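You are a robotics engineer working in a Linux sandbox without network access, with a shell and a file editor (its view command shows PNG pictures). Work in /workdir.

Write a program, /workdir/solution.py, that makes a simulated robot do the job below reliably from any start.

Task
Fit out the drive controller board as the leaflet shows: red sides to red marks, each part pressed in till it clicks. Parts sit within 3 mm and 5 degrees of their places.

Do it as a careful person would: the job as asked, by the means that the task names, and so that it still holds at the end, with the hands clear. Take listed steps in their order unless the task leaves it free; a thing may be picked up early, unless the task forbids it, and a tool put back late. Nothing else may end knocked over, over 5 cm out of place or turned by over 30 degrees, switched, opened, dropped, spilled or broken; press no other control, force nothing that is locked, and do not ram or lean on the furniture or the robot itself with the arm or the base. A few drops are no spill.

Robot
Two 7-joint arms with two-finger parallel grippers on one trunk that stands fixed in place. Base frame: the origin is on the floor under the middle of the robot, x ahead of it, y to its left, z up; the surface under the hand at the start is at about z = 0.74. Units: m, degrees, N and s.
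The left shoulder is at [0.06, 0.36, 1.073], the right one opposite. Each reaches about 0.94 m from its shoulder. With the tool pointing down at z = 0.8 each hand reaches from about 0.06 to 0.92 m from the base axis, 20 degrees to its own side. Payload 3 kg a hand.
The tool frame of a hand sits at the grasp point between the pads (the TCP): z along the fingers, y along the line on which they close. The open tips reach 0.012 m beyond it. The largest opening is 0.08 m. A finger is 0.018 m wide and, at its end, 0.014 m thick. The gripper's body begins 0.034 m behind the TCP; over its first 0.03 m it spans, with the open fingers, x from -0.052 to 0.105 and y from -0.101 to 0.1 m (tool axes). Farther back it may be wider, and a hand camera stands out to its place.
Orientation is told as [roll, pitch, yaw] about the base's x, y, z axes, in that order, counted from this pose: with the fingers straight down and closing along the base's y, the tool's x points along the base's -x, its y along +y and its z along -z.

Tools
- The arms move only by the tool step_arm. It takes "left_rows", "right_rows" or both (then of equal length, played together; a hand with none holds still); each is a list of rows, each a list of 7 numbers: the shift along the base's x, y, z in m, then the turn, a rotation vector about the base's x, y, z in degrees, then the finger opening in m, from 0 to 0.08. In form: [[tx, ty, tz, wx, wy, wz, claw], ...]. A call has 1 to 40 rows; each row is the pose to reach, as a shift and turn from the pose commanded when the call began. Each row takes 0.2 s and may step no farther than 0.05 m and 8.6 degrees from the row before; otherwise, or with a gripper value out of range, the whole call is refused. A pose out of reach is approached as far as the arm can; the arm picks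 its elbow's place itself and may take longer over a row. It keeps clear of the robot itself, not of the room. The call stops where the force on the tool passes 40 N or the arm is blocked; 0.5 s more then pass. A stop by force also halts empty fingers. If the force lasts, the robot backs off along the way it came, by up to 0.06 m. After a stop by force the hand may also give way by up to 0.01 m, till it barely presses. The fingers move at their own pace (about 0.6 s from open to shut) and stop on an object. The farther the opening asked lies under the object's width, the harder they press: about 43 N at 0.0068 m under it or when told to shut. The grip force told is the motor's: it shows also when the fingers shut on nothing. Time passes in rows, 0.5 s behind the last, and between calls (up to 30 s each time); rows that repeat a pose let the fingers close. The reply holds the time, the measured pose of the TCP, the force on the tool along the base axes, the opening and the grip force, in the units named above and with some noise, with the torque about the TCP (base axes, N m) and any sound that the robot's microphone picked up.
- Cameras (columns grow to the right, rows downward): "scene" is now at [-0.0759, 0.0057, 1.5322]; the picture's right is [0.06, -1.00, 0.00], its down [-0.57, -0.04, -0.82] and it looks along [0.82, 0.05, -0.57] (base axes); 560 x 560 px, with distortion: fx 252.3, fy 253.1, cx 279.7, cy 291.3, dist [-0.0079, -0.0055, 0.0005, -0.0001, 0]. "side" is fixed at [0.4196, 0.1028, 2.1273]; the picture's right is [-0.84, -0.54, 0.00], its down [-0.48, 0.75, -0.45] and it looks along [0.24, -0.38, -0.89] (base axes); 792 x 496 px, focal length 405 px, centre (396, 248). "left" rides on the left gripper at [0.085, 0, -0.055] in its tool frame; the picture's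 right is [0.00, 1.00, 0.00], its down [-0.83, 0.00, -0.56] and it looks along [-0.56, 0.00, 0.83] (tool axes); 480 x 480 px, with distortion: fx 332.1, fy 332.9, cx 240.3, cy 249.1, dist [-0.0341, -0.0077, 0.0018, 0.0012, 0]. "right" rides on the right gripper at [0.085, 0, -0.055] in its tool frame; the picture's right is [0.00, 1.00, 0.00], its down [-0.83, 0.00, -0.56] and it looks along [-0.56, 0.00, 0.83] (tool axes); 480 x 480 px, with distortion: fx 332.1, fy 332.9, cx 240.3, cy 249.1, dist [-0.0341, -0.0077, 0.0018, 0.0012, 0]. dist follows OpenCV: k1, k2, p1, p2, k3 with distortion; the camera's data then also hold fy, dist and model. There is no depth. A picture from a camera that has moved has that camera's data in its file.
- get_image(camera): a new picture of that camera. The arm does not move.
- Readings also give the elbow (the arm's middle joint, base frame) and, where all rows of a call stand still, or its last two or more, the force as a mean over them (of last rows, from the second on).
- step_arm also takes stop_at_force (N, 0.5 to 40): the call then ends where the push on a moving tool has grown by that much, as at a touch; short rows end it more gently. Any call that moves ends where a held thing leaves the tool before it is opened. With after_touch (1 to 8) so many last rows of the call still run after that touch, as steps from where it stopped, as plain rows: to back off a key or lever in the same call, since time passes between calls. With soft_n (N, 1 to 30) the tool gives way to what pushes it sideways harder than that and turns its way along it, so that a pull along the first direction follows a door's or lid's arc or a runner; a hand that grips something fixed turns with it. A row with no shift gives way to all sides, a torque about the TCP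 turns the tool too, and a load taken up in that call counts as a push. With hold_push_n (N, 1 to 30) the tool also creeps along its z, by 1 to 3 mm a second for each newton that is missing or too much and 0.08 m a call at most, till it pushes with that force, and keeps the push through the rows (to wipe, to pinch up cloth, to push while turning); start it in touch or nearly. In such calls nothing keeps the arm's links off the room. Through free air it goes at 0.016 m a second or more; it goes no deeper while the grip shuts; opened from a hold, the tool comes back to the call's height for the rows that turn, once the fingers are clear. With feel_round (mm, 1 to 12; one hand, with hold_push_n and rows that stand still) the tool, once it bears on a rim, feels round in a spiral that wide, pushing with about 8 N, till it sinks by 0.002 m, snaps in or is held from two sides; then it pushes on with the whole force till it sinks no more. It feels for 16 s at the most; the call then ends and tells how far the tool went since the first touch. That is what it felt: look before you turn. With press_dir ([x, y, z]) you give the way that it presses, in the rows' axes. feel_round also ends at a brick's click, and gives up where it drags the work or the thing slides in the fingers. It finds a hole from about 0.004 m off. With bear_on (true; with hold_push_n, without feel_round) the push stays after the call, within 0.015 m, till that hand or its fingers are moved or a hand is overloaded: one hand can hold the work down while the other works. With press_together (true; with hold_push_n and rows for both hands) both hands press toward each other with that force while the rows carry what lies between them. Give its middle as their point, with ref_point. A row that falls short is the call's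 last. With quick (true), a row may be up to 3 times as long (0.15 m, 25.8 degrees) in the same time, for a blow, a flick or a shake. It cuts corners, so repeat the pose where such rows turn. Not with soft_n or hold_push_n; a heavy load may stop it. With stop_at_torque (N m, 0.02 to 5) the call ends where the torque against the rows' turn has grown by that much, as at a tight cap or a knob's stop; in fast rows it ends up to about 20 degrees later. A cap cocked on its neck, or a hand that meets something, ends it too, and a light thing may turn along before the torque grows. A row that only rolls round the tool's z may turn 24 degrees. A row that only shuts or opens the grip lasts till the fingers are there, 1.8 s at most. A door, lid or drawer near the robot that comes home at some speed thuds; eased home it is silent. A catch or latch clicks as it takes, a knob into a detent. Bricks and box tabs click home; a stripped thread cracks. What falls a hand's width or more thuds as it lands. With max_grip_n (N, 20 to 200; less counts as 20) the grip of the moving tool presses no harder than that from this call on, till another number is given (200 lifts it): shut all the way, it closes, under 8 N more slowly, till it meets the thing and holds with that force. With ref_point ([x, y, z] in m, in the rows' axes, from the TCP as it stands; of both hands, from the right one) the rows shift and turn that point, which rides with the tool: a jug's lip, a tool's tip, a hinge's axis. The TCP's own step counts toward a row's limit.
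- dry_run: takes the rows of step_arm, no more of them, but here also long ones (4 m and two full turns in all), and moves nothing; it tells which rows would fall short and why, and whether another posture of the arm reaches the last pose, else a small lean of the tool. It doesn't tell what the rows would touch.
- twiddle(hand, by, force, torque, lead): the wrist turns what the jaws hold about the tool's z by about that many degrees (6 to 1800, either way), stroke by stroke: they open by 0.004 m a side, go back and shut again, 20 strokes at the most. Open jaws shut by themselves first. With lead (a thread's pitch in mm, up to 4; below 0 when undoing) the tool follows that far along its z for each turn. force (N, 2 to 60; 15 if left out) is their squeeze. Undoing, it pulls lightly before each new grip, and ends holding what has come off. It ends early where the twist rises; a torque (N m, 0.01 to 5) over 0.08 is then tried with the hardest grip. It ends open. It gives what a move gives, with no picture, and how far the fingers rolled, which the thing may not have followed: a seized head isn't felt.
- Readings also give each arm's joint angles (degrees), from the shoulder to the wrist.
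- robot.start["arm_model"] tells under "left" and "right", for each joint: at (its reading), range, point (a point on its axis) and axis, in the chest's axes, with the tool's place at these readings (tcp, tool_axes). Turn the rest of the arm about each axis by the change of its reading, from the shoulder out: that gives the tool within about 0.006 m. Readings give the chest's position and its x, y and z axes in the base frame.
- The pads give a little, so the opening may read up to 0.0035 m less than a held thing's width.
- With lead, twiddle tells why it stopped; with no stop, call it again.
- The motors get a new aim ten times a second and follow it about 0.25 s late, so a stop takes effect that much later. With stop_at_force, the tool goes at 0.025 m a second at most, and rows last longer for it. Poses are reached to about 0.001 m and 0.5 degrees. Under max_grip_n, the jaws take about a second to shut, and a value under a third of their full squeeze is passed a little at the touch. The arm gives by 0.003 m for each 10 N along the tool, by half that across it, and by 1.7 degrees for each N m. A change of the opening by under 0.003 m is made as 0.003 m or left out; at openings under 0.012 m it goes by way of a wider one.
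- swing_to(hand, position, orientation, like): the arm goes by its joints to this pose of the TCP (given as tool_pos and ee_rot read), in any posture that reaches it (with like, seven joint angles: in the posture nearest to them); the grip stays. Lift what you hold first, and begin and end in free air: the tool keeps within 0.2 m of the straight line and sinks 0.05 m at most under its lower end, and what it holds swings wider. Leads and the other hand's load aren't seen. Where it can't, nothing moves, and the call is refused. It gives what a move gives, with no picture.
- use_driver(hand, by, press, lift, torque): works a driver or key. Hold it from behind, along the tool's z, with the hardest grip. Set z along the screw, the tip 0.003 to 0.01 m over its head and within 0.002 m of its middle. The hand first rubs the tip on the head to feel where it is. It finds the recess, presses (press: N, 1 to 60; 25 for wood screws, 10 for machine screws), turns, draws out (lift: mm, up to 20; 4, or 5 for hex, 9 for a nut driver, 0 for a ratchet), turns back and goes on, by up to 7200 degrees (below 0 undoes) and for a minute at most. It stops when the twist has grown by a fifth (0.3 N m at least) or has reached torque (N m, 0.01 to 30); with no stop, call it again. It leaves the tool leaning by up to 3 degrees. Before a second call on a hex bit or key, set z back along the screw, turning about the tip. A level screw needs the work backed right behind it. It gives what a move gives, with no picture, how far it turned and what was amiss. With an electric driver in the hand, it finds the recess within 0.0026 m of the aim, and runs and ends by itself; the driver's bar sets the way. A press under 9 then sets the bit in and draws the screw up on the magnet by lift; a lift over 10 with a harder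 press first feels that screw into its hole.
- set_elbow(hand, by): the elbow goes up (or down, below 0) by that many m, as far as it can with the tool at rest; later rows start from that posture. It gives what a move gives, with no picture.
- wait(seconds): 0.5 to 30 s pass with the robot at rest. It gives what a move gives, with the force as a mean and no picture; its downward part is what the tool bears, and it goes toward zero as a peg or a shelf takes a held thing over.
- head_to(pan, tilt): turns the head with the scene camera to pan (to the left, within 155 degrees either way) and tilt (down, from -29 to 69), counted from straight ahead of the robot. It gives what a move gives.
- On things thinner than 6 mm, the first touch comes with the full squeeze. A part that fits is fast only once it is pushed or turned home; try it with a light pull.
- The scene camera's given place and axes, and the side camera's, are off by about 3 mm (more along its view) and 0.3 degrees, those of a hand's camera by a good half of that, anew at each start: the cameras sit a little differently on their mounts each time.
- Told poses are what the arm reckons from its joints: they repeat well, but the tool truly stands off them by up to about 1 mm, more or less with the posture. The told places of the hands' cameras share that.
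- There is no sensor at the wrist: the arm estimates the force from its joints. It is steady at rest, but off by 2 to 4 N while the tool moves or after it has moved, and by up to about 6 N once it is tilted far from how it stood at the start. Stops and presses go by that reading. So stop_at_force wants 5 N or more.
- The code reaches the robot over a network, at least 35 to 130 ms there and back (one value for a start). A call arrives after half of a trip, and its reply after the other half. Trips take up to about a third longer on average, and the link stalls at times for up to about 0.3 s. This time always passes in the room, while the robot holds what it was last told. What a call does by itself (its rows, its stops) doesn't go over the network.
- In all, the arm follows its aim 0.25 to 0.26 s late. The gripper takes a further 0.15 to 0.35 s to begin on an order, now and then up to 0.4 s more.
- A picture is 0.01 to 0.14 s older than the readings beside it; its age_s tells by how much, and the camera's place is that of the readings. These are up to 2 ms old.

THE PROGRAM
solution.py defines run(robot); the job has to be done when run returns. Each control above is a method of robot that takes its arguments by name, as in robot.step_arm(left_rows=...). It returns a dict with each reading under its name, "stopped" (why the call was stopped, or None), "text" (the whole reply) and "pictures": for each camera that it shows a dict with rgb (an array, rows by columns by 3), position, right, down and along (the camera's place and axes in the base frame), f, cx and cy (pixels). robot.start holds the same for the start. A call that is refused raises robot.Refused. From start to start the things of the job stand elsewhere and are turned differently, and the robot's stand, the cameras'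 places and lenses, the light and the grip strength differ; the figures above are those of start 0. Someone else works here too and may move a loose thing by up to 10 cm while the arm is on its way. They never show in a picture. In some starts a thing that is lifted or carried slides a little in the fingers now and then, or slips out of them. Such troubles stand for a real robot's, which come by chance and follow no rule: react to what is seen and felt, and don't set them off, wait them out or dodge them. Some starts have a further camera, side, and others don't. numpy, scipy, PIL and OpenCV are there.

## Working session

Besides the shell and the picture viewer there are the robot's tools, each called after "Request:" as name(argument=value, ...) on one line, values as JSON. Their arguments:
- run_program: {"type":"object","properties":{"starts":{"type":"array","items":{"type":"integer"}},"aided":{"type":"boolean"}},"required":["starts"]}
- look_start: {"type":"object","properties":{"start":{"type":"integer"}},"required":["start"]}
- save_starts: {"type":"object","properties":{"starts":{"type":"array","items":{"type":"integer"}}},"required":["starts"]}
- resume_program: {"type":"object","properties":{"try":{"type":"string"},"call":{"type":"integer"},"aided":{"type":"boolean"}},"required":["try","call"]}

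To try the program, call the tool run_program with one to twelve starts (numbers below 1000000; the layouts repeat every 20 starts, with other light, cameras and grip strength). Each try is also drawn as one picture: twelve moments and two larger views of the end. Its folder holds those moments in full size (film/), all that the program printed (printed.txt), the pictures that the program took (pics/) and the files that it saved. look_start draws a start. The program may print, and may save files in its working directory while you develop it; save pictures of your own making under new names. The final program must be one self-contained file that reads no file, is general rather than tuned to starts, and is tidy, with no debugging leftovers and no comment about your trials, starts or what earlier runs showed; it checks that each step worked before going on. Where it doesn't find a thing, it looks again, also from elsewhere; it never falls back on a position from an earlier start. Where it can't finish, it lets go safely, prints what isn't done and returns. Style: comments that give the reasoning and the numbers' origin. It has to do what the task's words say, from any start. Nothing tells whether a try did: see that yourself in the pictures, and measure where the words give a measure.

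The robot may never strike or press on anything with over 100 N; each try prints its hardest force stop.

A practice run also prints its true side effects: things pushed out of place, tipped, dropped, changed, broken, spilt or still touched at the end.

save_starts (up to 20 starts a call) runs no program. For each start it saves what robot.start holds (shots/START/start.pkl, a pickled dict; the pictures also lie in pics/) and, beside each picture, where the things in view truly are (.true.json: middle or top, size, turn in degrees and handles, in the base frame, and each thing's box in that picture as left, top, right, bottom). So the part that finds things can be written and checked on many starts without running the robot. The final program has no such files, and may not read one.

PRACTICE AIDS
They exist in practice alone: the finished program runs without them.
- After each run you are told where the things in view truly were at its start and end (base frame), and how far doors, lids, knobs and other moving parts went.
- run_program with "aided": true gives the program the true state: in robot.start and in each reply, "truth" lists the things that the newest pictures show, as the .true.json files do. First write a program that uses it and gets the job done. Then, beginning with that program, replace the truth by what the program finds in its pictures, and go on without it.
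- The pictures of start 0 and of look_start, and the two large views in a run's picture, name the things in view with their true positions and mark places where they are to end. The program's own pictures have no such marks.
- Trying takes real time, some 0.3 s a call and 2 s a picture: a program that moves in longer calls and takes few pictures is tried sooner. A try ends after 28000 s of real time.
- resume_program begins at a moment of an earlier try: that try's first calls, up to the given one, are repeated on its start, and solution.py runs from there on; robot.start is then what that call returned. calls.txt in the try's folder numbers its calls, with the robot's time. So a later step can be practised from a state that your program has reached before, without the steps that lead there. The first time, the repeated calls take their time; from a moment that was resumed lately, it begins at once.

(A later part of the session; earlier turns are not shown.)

View /tmp/m_scene.png

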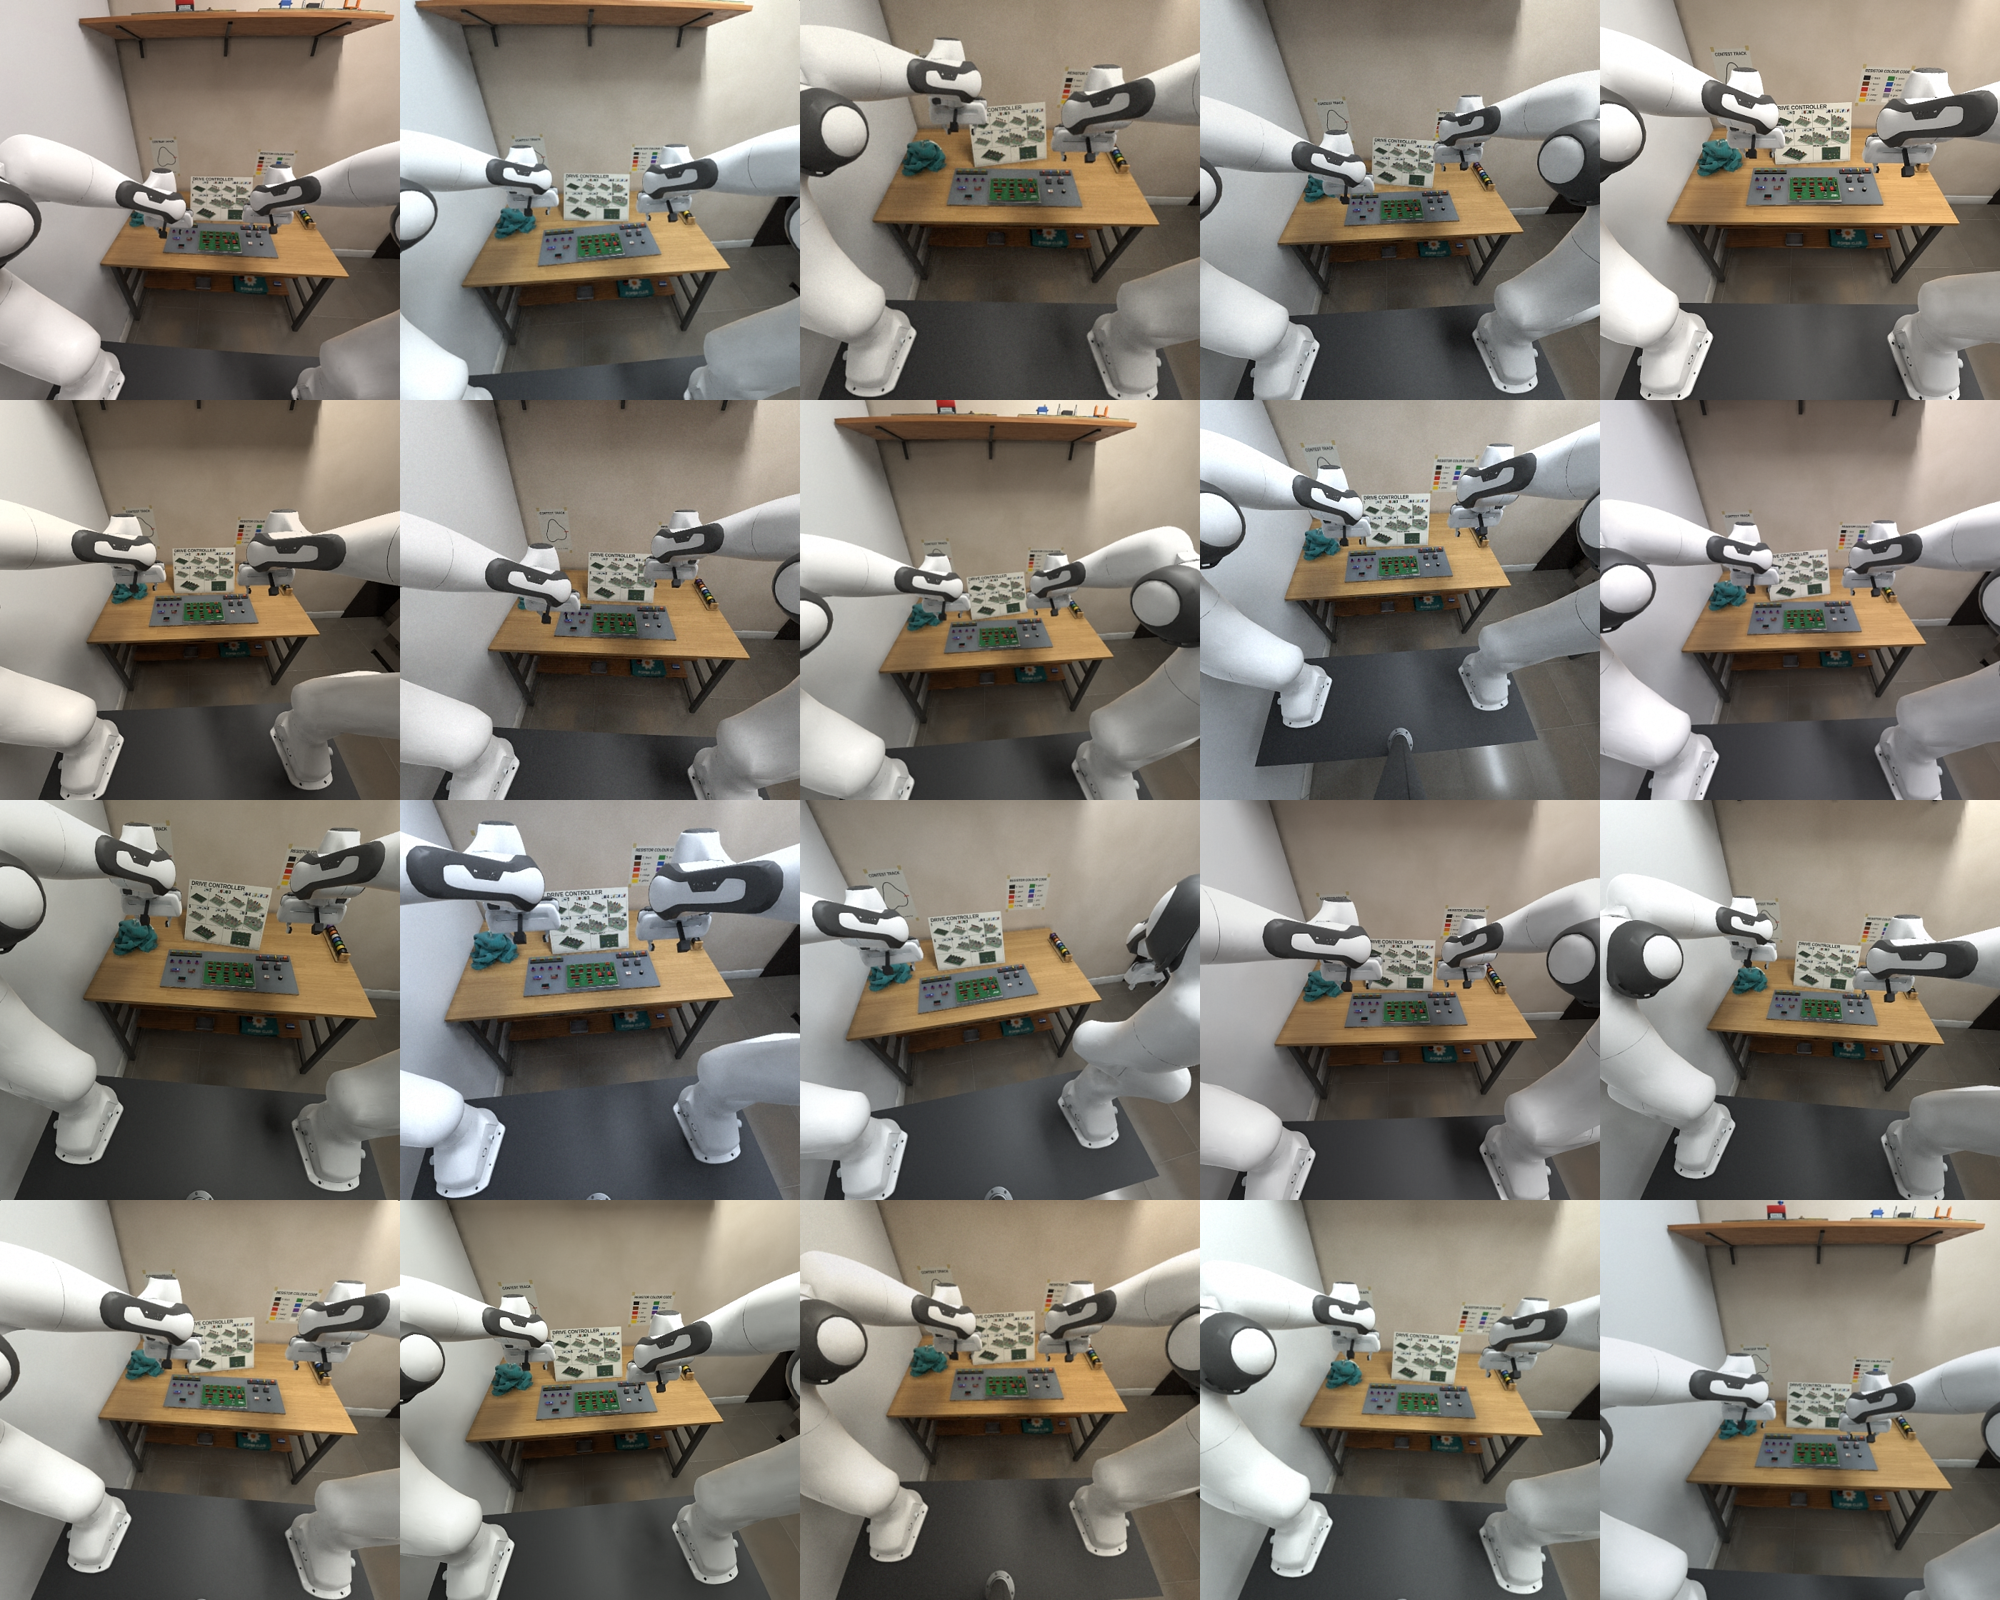

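View /tmp/m_right.png

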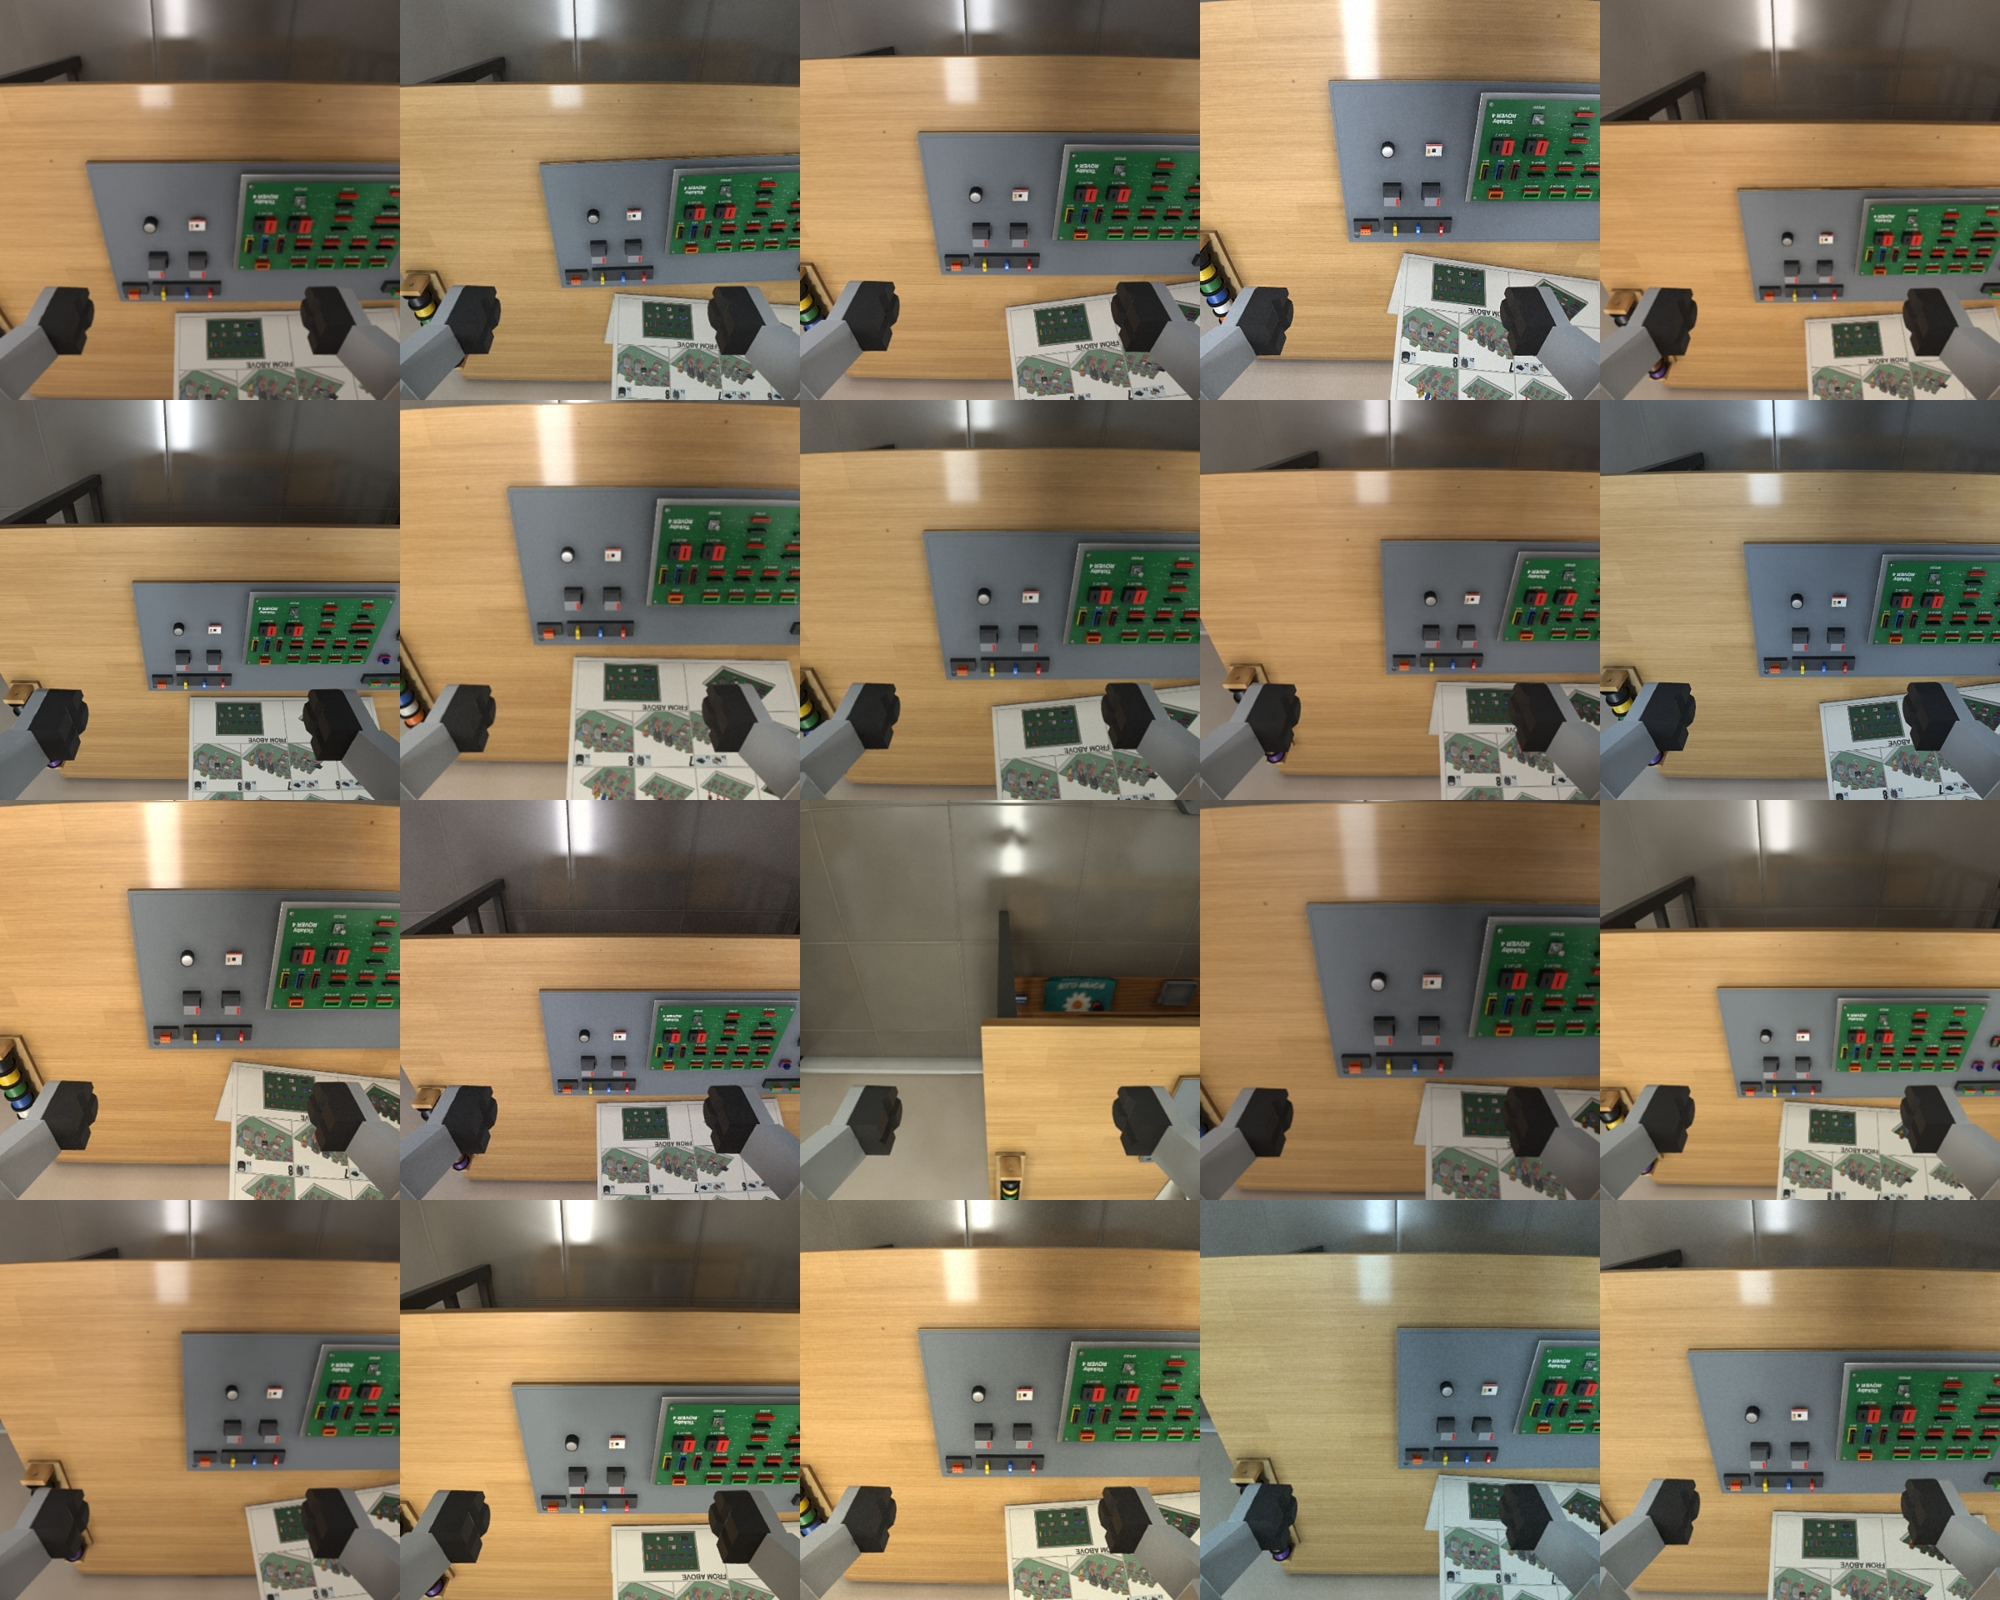

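View /tmp/m_left.png

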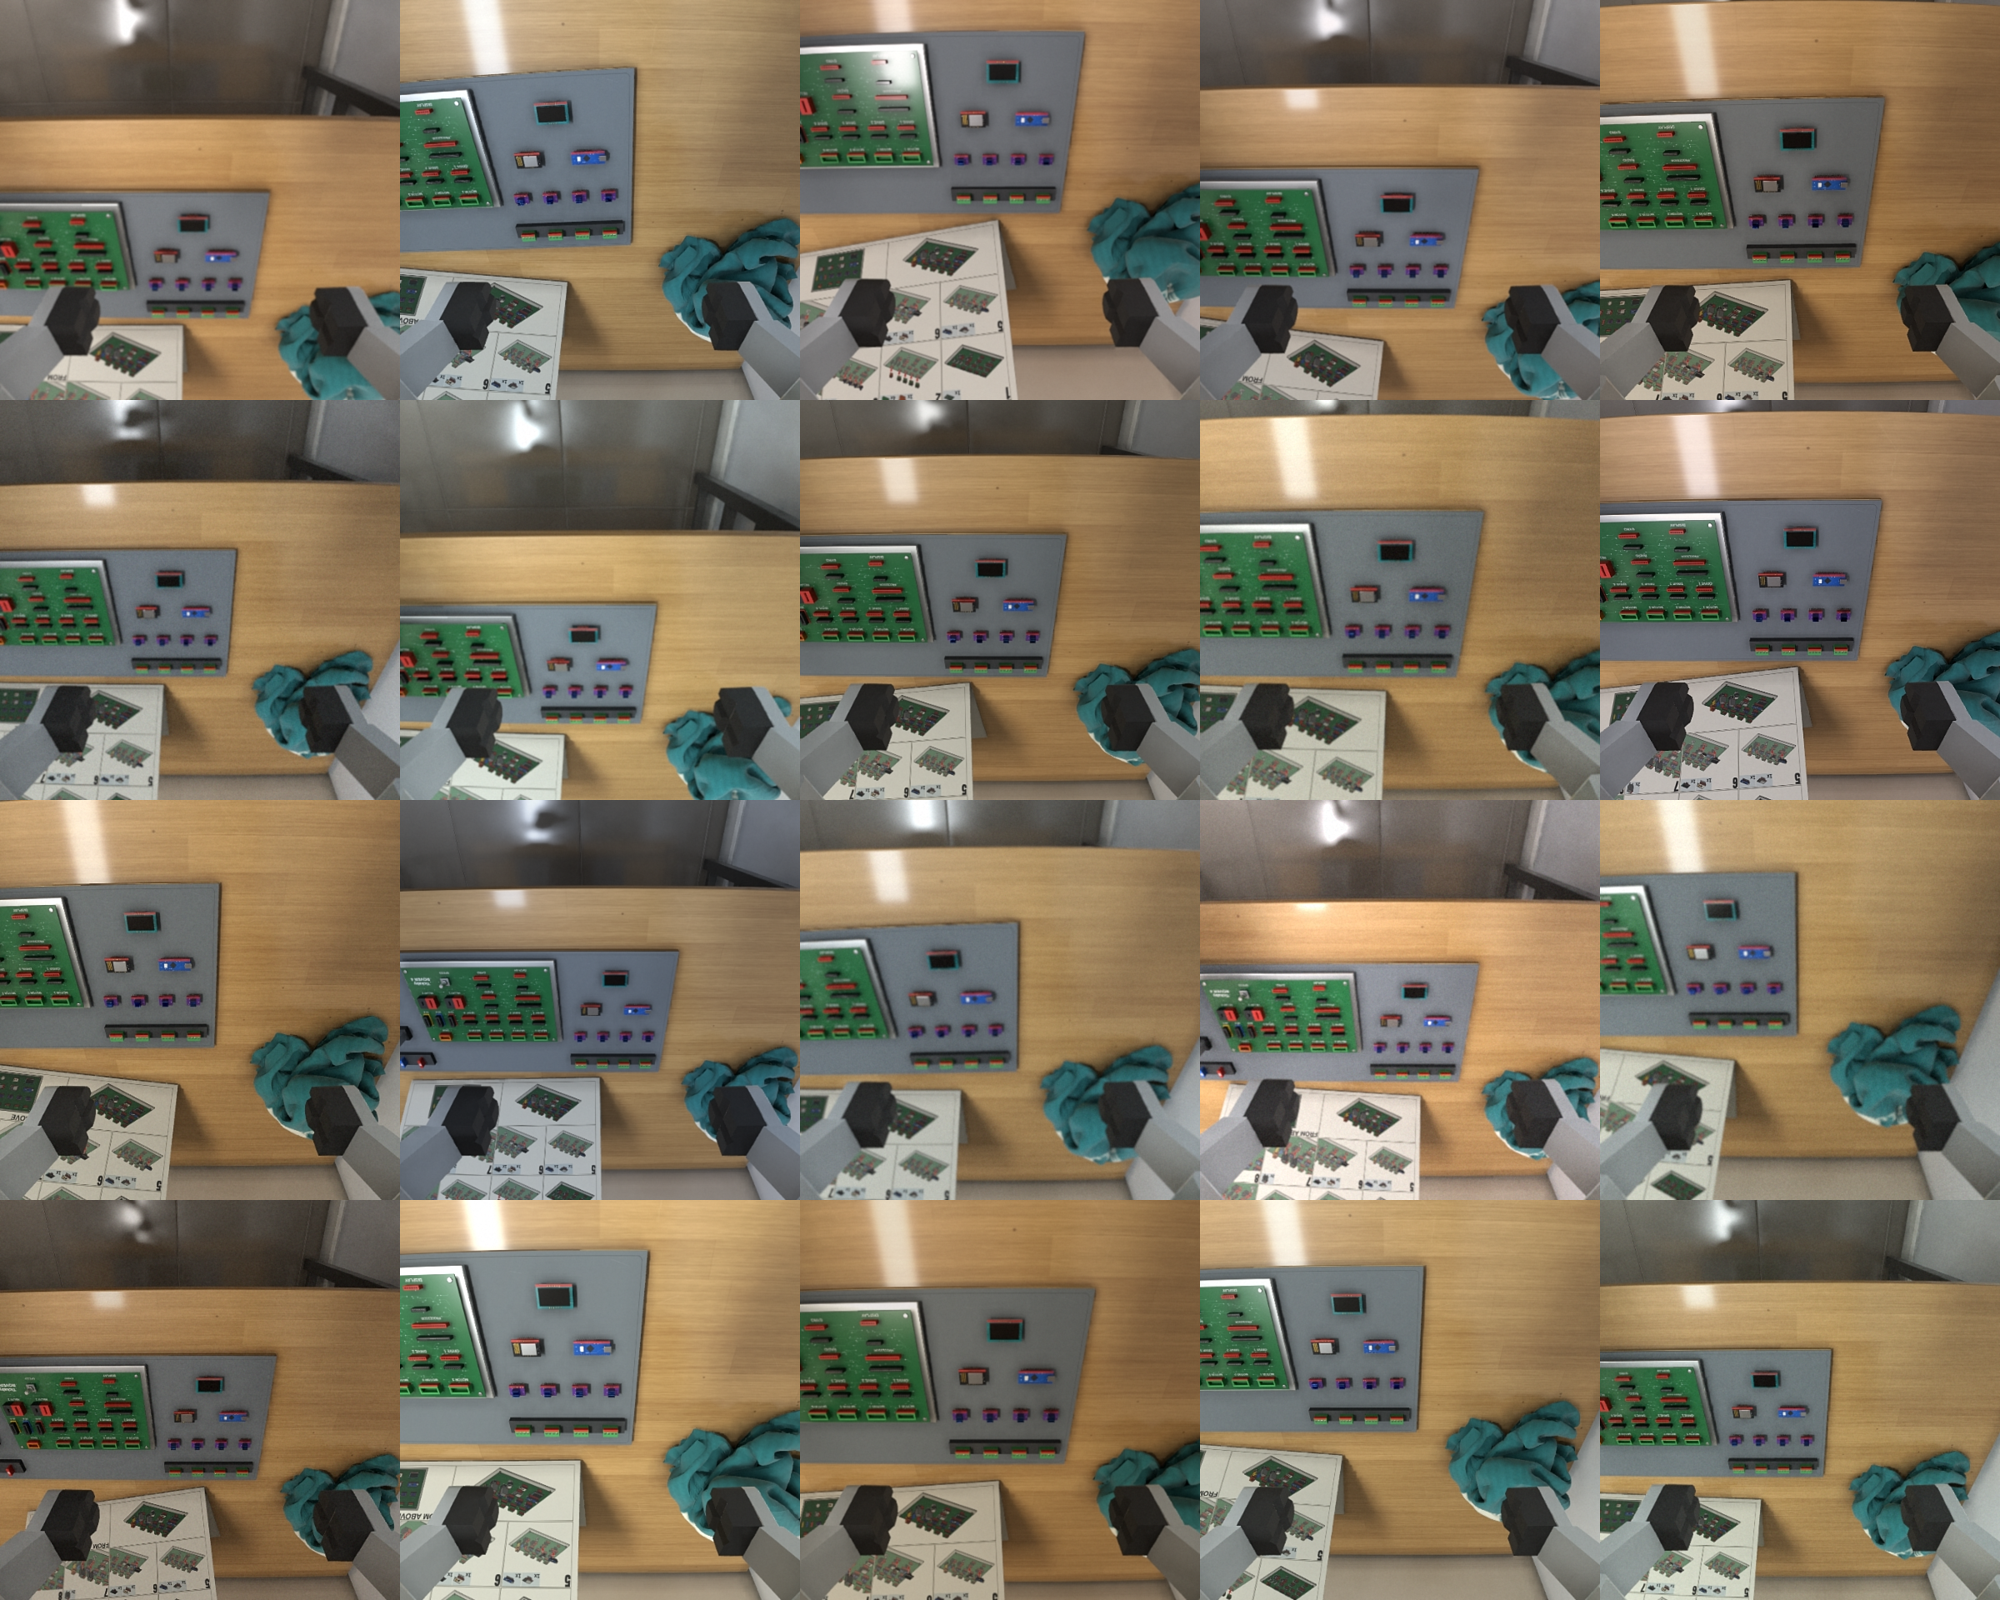

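```bash
mkdir -p /workdir/dev; cd /workdir; cat > dev/base.py <<'EOF'
import numpy as np, cv2, json, pickle, time
from scipy.spatial.transform import Rotation as Rot
R0=np.diag([-1.,1,-1])
def rot(rpy): return Rot.from_euler('xyz',rpy,degrees=True).as_matrix()@R0
class Bot:
    def __init__(s,robot):
        s.r=robot; s.last=robot.start; s.gap={'left':s.last['left_finger_gap'],'right':s.last['right_finger_gap']}; s.n=0; s.log=[]
    def pose(s,h): return np.array(s.last[h+'_tool_pos']),rot(s.last[h+'_ee_rot'])
    def step(s,**k):
        s.last=s.r.step_arm(**k)
        if s.last['stopped']: print('stopped',s.last['stopped'])
        return s.last
    def go(s,h,p,rpy=(0,0,0),gap=None,ds=0.04,da=7,**k):
        if gap is not None: s.gap[h]=gap
        p0,r0=s.pose(h); d=np.array(p)-p0
        w=Rot.from_matrix(rot(rpy)@r0.T).as_rotvec(degrees=True)
        n=int(max(1,np.ceil(np.linalg.norm(d)/ds),np.ceil(np.linalg.norm(w)/da)))
        rows=[list(d*i/n)+list(w*i/n)+[min(0.08,s.gap[h])] for i in range(1,n+1)]
        return s.step(**{h+'_rows':rows},**k)
    def pic(s,h,tag=''):
        r=s.r.get_image(camera=h); p=r['pictures'][h]
        p=dict(p); p['tag']=tag; p['hand']=h; p['truth']=r.get('truth')
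        for k in ('tool_pos','ee_rot','finger_gap'):
            if h+'_'+k in r: p[k]=r[h+'_'+k]
        s.log.append(p); return p
    def save(s,name='log.pkl'): pickle.dump(s.log,open(name,'wb'))
EOF
cat dev/base.py > solution.py; cat >> solution.py <<'EOF'
def run(robot):
    b=Bot(robot)
    print(json.dumps(robot.start.get('truth'))[:600])
    r=b.go('left',[0.55,0.35,1.0]); print(r['text']); print(r.keys(), list(r['pictures']))
    b.go('right',[0.72,-0.07,1.03],(0,-32,0)); r=robot.get_image(camera='right'); print(r['text'],r.keys())
    b.pic('right','leaf')
    for z,x in ((0.98,0.86),(0.90,0.83)):
      for y in (0.06,-0.07,-0.2):
        b.go('right',[x,y,z],(0,-32,0)); b.pic('right','leaf')
    b.go('right',[0.7,-0.2,0.95])
    for x,y in ((0.70,-0.055),(0.68,-0.27),(0.78,-0.27)):
        b.go('right',[x,y,0.88]); b.pic('right','o')
    b.go('right',[0.6,-0.35,1.0])
    for x,y in ((0.68,0.165),(0.78,0.165)):
        b.go('left',[x,y,0.88]); b.pic('left','o')
    b.save()
EOF
```

```text
(no output)
```

Request:
run_program(starts=[0], aided=true)

```text
start 0: the program ran to its end; ended at 28 s after 28 calls; force stops 0; side effects: none; picture: runs/003_start0/film.png
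truly, at the start (base frame, m): drive controller board middle [0.692, -0.055, 0.769], turned -90.0 degrees; purple driver module middle [0.762, 0.23, 0.761], turned -90.0 degrees; green terminal block middle [0.826, 0.23, 0.762], turned -90.0 degrees; purple driver module middle [0.762, 0.188, 0.761], turned -90.0 degrees; green terminal block middle [0.826, 0.188, 0.762], turned -90.0 degrees; purple driver module middle [0.762, 0.146, 0.761], turned -90.0 degrees; green terminal block middle [0.826, 0.146, 0.762], turned -90.0 degrees; purple driver module middle [0.762, 0.104, 0.761], turned -90.0 degrees; green terminal block middle [0.826, 0.104, 0.762], turned -90.0 degrees; orange terminal block middle [0.826, -0.34, 0.762], turned -90.0 degrees; red fuse middle [0.824, -0.215, 0.763], turned -90.0 degrees; blue fuse middle [0.824, -0.253, 0.763], turned -90.0 degrees; yellow fuse middle [0.824, -0.291, 0.763], turned -90.0 degrees; blue processor module middle [0.702, 0.205, 0.758], turned -90.0 degrees; black radio module middle [0.702, 0.125, 0.758], turned -90.0 degrees; grey relay middle [0.757, -0.235, 0.77], turned -90.0 degrees
truly, at the end (base frame, m): drive controller board middle [0.692, -0.055, 0.769], turned -90.0 degrees; purple driver module middle [0.762, 0.23, 0.761], turned -90.0 degrees; green terminal block middle [0.826, 0.23, 0.762], turned -90.0 degrees; purple driver module middle [0.762, 0.188, 0.761], turned -90.0 degrees; green terminal block middle [0.826, 0.188, 0.762], turned -90.0 degrees; purple driver module middle [0.762, 0.146, 0.761], turned -90.0 degrees; green terminal block middle [0.826, 0.146, 0.762], turned -90.0 degrees; purple driver module middle [0.762, 0.104, 0.761], turned -90.0 degrees; green terminal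 block middle [0.826, 0.104, 0.762], turned -90.0 degrees; orange terminal block middle [0.826, -0.34, 0.762], turned -90.0 degrees; red fuse middle [0.824, -0.215, 0.763], turned -90.0 degrees; blue fuse middle [0.824, -0.253, 0.763], turned -90.0 degrees; yellow fuse middle [0.824, -0.291, 0.763], turned -90.0 degrees; blue processor module middle [0.702, 0.205, 0.758], turned -90.0 degrees; black radio module middle [0.702, 0.125, 0.758], turned -90.0 degrees; grey relay middle [0.757, -0.235, 0.77], turned -90.0 degrees
[{"name": "drive controller board", "centre": [0.692, -0.055, 0.769], "size": [0.25, 0.166, 0.037], "yaw": -90.0, "tilt": 0, "foot_top_z": [0.751, 0.788]}, {"name": "purple driver module", "centre": [0.762, 0.23, 0.761], "size": [0.02, 0.015, 0.019], "yaw": -90.0, "tilt": 0, "foot_top_z": [0.751, 0.77]}, {"name": "green terminal block", "centre": [0.826, 0.23, 0.762], "size": [0.021, 0.012, 0.02], "yaw": -90.0, "tilt": 2, "foot_top_z": [0.752, 0.772]}, {"name": "purple driver module", "centre": [0.762, 0.188, 0.761], "size": [0.02, 0.015, 0.019], "yaw": -90.0, "tilt": 0, "foot_top_z": [0.751, 
time_s: 1.6
left_tool_pos: [0.5506, 0.3508, 1.0002]
left_ee_rot: [-0.2, 0.1, -0.1]
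left_contact_force: [0.0, -1.6, 0.4]
left_ft_torque: [0.02, -0.03, -0.03]
left_finger_gap: 0.0799
left_grip_force: 0.1
left_joint angles: [7.2, -4.5, -6.2, 135.1, -0.4, 49.5, 1.2]
left_elbow: [0.118, 0.362, 1.394]
right_tool_pos: [0.5378, -0.2324, 1.0103]
right_ee_rot: [0.0, -0.1, 0.0]
right_contact_force: [0.3, -0.5, 0.0]
right_ft_torque: [0.14, 0.06, 0.09]
right_finger_gap: 0.0799
right_grip_force: 0.1
right_joint angles: [9.7, -4.8, 5.2, 133.8, 0.5, 50.9, 14.6]
right_elbow: [0.113, -0.3429, 1.3949]
left joints allow a turn about the tool's z of: [210.0, -110.0]
chest position: [0.0, -0.0, 1.073]
chest axes: [[1.0, 0.0001, 0.0], [-0.0001, 1.0, 0.0001], [0.0, -0.0001, 1.0]]
head pan, tilt: [3.7, 34.7]
dict_keys(['stopped', 'text', 'time_s', 'left_tool_pos', 'left_ee_rot', 'left_contact_force', 'left_ft_torque', 'left_finger_gap', 'left_grip_force', 'left_joint angles', 'left_elbow', 'right_tool_pos', 'right_ee_rot', 'right_contact_force', 'right_ft_torque', 'right_finger_gap', 'right_grip_force', 'right_joint angles', 'right_elbow', "left joints allow a turn about the tool's z of", 'chest position', 'chest axes', 'head pan, tilt', 'truth', 'pictures']) []
taken dict_keys(['stopped', 'text', 'taken', 'truth', 'pictures'])
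```

```bash
cd /workdir; ls runs/003_start0 runs/003_start0/pics; cat runs/003_start0/calls.txt | cut -c1-200 | head; python3 -c "
import pickle,numpy as np,cv2
L=pickle.load(open('runs/003_start0/log.pkl','rb'))
ims=[np.rot90(p['rgb'],2) for p in L]
m=np.vstack([np.hstack(ims[1:4]),np.hstack(ims[4:7])])
cv2.imwrite('/tmp/a.png',cv2.resize(m,None,fx=1.35,fy=1.35,interpolation=cv2.INTER_CUBIC)[...,::-1])
cv2.imwrite('/tmp/b.png',cv2.resize(ims[0],None,fx=2.5,fy=2.5,interpolation=cv2.INTER_CUBIC)[...,::-1])
m=np.vstack([np.hstack(ims[7:10]),np.hstack(ims[10:12]+[ims[0]])])
cv2.imwrite('/tmp/c.png',cv2.resize(m,None,fx=1.35,fy=1.35,interpolation=cv2.INTER_CUBIC)[...,::-1])
s={}
for p in L:
  for t in p['truth']: s[t['name'],tuple(t['centre'])]=t
for k in sorted(s): print(s[k])
"
```

```text
runs/003_start0:
calls.txt
film
film.png
log.pkl
pics
printed.txt
solution.py

runs/003_start0/pics:
000_left.json
000_left.png
000_right.json
000_right.png
000_scene.json
000_scene.png
000_side.json
000_side.png
003_right.json
003_right.png
004_right.json
004_right.png
007_right.json
007_right.png
009_right.json
009_right.png
011_right.json
011_right.png
014_right.json
014_right.png
016_right.json
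016_right.png
018_right.json
018_right.png
022_right.json
022_right.png
024_right.json
024_right.png
026_right.json
026_right.png
030_left.json
030_left.png
032_left.json
032_left.png
1 1.6 s step_arm
2 3.8 s step_arm
3 3.8 s get_image
4 3.9 s get_image
5 5.9 s step_arm
6 6.0 s get_image
7 7.5 s step_arm
8 7.6 s get_image
9 9.7 s step_arm
10 9.7 s get_image
{'name': 'black radio module', 'centre': [0.702, 0.125, 0.758], 'size': [0.034, 0.022, 0.013], 'yaw': -90.0, 'tilt': 0, 'foot_top_z': [0.751, 0.764]}
{'name': 'black speed knob', 'centre': [0.687, -0.3, 0.759], 'size': [0.02, 0.02, 0.016], 'yaw': -90.0, 'tilt': 0, 'foot_top_z': [0.751, 0.767]}
{'name': 'blue fuse', 'centre': [0.824, -0.253, 0.763], 'size': [0.005, 0.019, 0.019], 'yaw': -90.0, 'tilt': 0, 'foot_top_z': [0.753, 0.773]}
{'name': 'blue processor module', 'centre': [0.702, 0.205, 0.758], 'size': [0.046, 0.018, 0.014], 'yaw': -90.0, 'tilt': 0, 'foot_top_z': [0.751, 0.765]}
{'name': 'drive controller board', 'centre': [0.692, -0.055, 0.769], 'size': [0.25, 0.166, 0.037], 'yaw': -90.0, 'tilt': 0, 'foot_top_z': [0.751, 0.788]}
{'name': 'green terminal block', 'centre': [0.826, 0.104, 0.762], 'size': [0.021, 0.012, 0.02], 'yaw': -90.0, 'tilt': 2, 'foot_top_z': [0.752, 0.772]}
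{'name': 'green terminal block', 'centre': [0.826, 0.146, 0.762], 'size': [0.021, 0.012, 0.02], 'yaw': -90.0, 'tilt': 2, 'foot_top_z': [0.752, 0.772]}
{'name': 'green terminal block', 'centre': [0.826, 0.188, 0.762], 'size': [0.021, 0.012, 0.02], 'yaw': -90.0, 'tilt': 2, 'foot_top_z': [0.752, 0.772]}
{'name': 'green terminal block', 'centre': [0.826, 0.23, 0.762], 'size': [0.021, 0.012, 0.02], 'yaw': -90.0, 'tilt': 2, 'foot_top_z': [0.752, 0.772]}
{'name': 'grey relay', 'centre': [0.757, -0.295, 0.77], 'size': [0.023, 0.016, 0.034], 'yaw': -90.0, 'tilt': 0, 'foot_top_z': [0.753, 0.787]}
{'name': 'grey relay', 'centre': [0.757, -0.235, 0.77], 'size': [0.023, 0.016, 0.034], 'yaw': -90.0, 'tilt': 0, 'foot_top_z': [0.753, 0.787]}
{'name': 'orange terminal block', 'centre': [0.826, -0.34, 0.762], 'size': [0.016, 0.012, 0.02], 'yaw': -90.0, 'tilt': 2, 'foot_top_z': [0.752, 0.772]}
{'name': 'purple driver module', 'centre': [0.762, 0.104, 0.761], 'size': [0.02, 0.015, 0.019], 'yaw': -90.0, 'tilt': 0, 'foot_top_z': [0.751, 0.77]}
{'name': 'purple driver module', 'centre': [0.762, 0.146, 0.761], 'size': [0.02, 0.015, 0.019], 'yaw': -90.0, 'tilt': 0, 'foot_top_z': [0.751, 0.77]}
{'name': 'purple driver module', 'centre': [0.762, 0.188, 0.761], 'size': [0.02, 0.015, 0.019], 'yaw': -90.0, 'tilt': 0, 'foot_top_z': [0.751, 0.77]}
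{'name': 'purple driver module', 'centre': [0.762, 0.23, 0.761], 'size': [0.02, 0.015, 0.019], 'yaw': -90.0, 'tilt': 0, 'foot_top_z': [0.751, 0.77]}
{'name': 'red fuse', 'centre': [0.824, -0.215, 0.763], 'size': [0.005, 0.019, 0.019], 'yaw': -90.0, 'tilt': 0, 'foot_top_z': [0.753, 0.773]}
{'name': 'teal display module', 'centre': [0.642, 0.165, 0.758], 'size': [0.04, 0.026, 0.013], 'yaw': -90.0, 'tilt': 0, 'foot_top_z': [0.751, 0.764]}
{'name': 'white gyro module', 'centre': [0.687, -0.235, 0.757], 'size': [0.022, 0.018, 0.012], 'yaw': -90.0, 'tilt': 0, 'foot_top_z': [0.751, 0.763]}
{'name': 'yellow fuse', 'centre': [0.824, -0.291, 0.763], 'size': [0.005, 0.019, 0.019], 'yaw': -90.0, 'tilt': 0, 'foot_top_z': [0.753, 0.773]}
```

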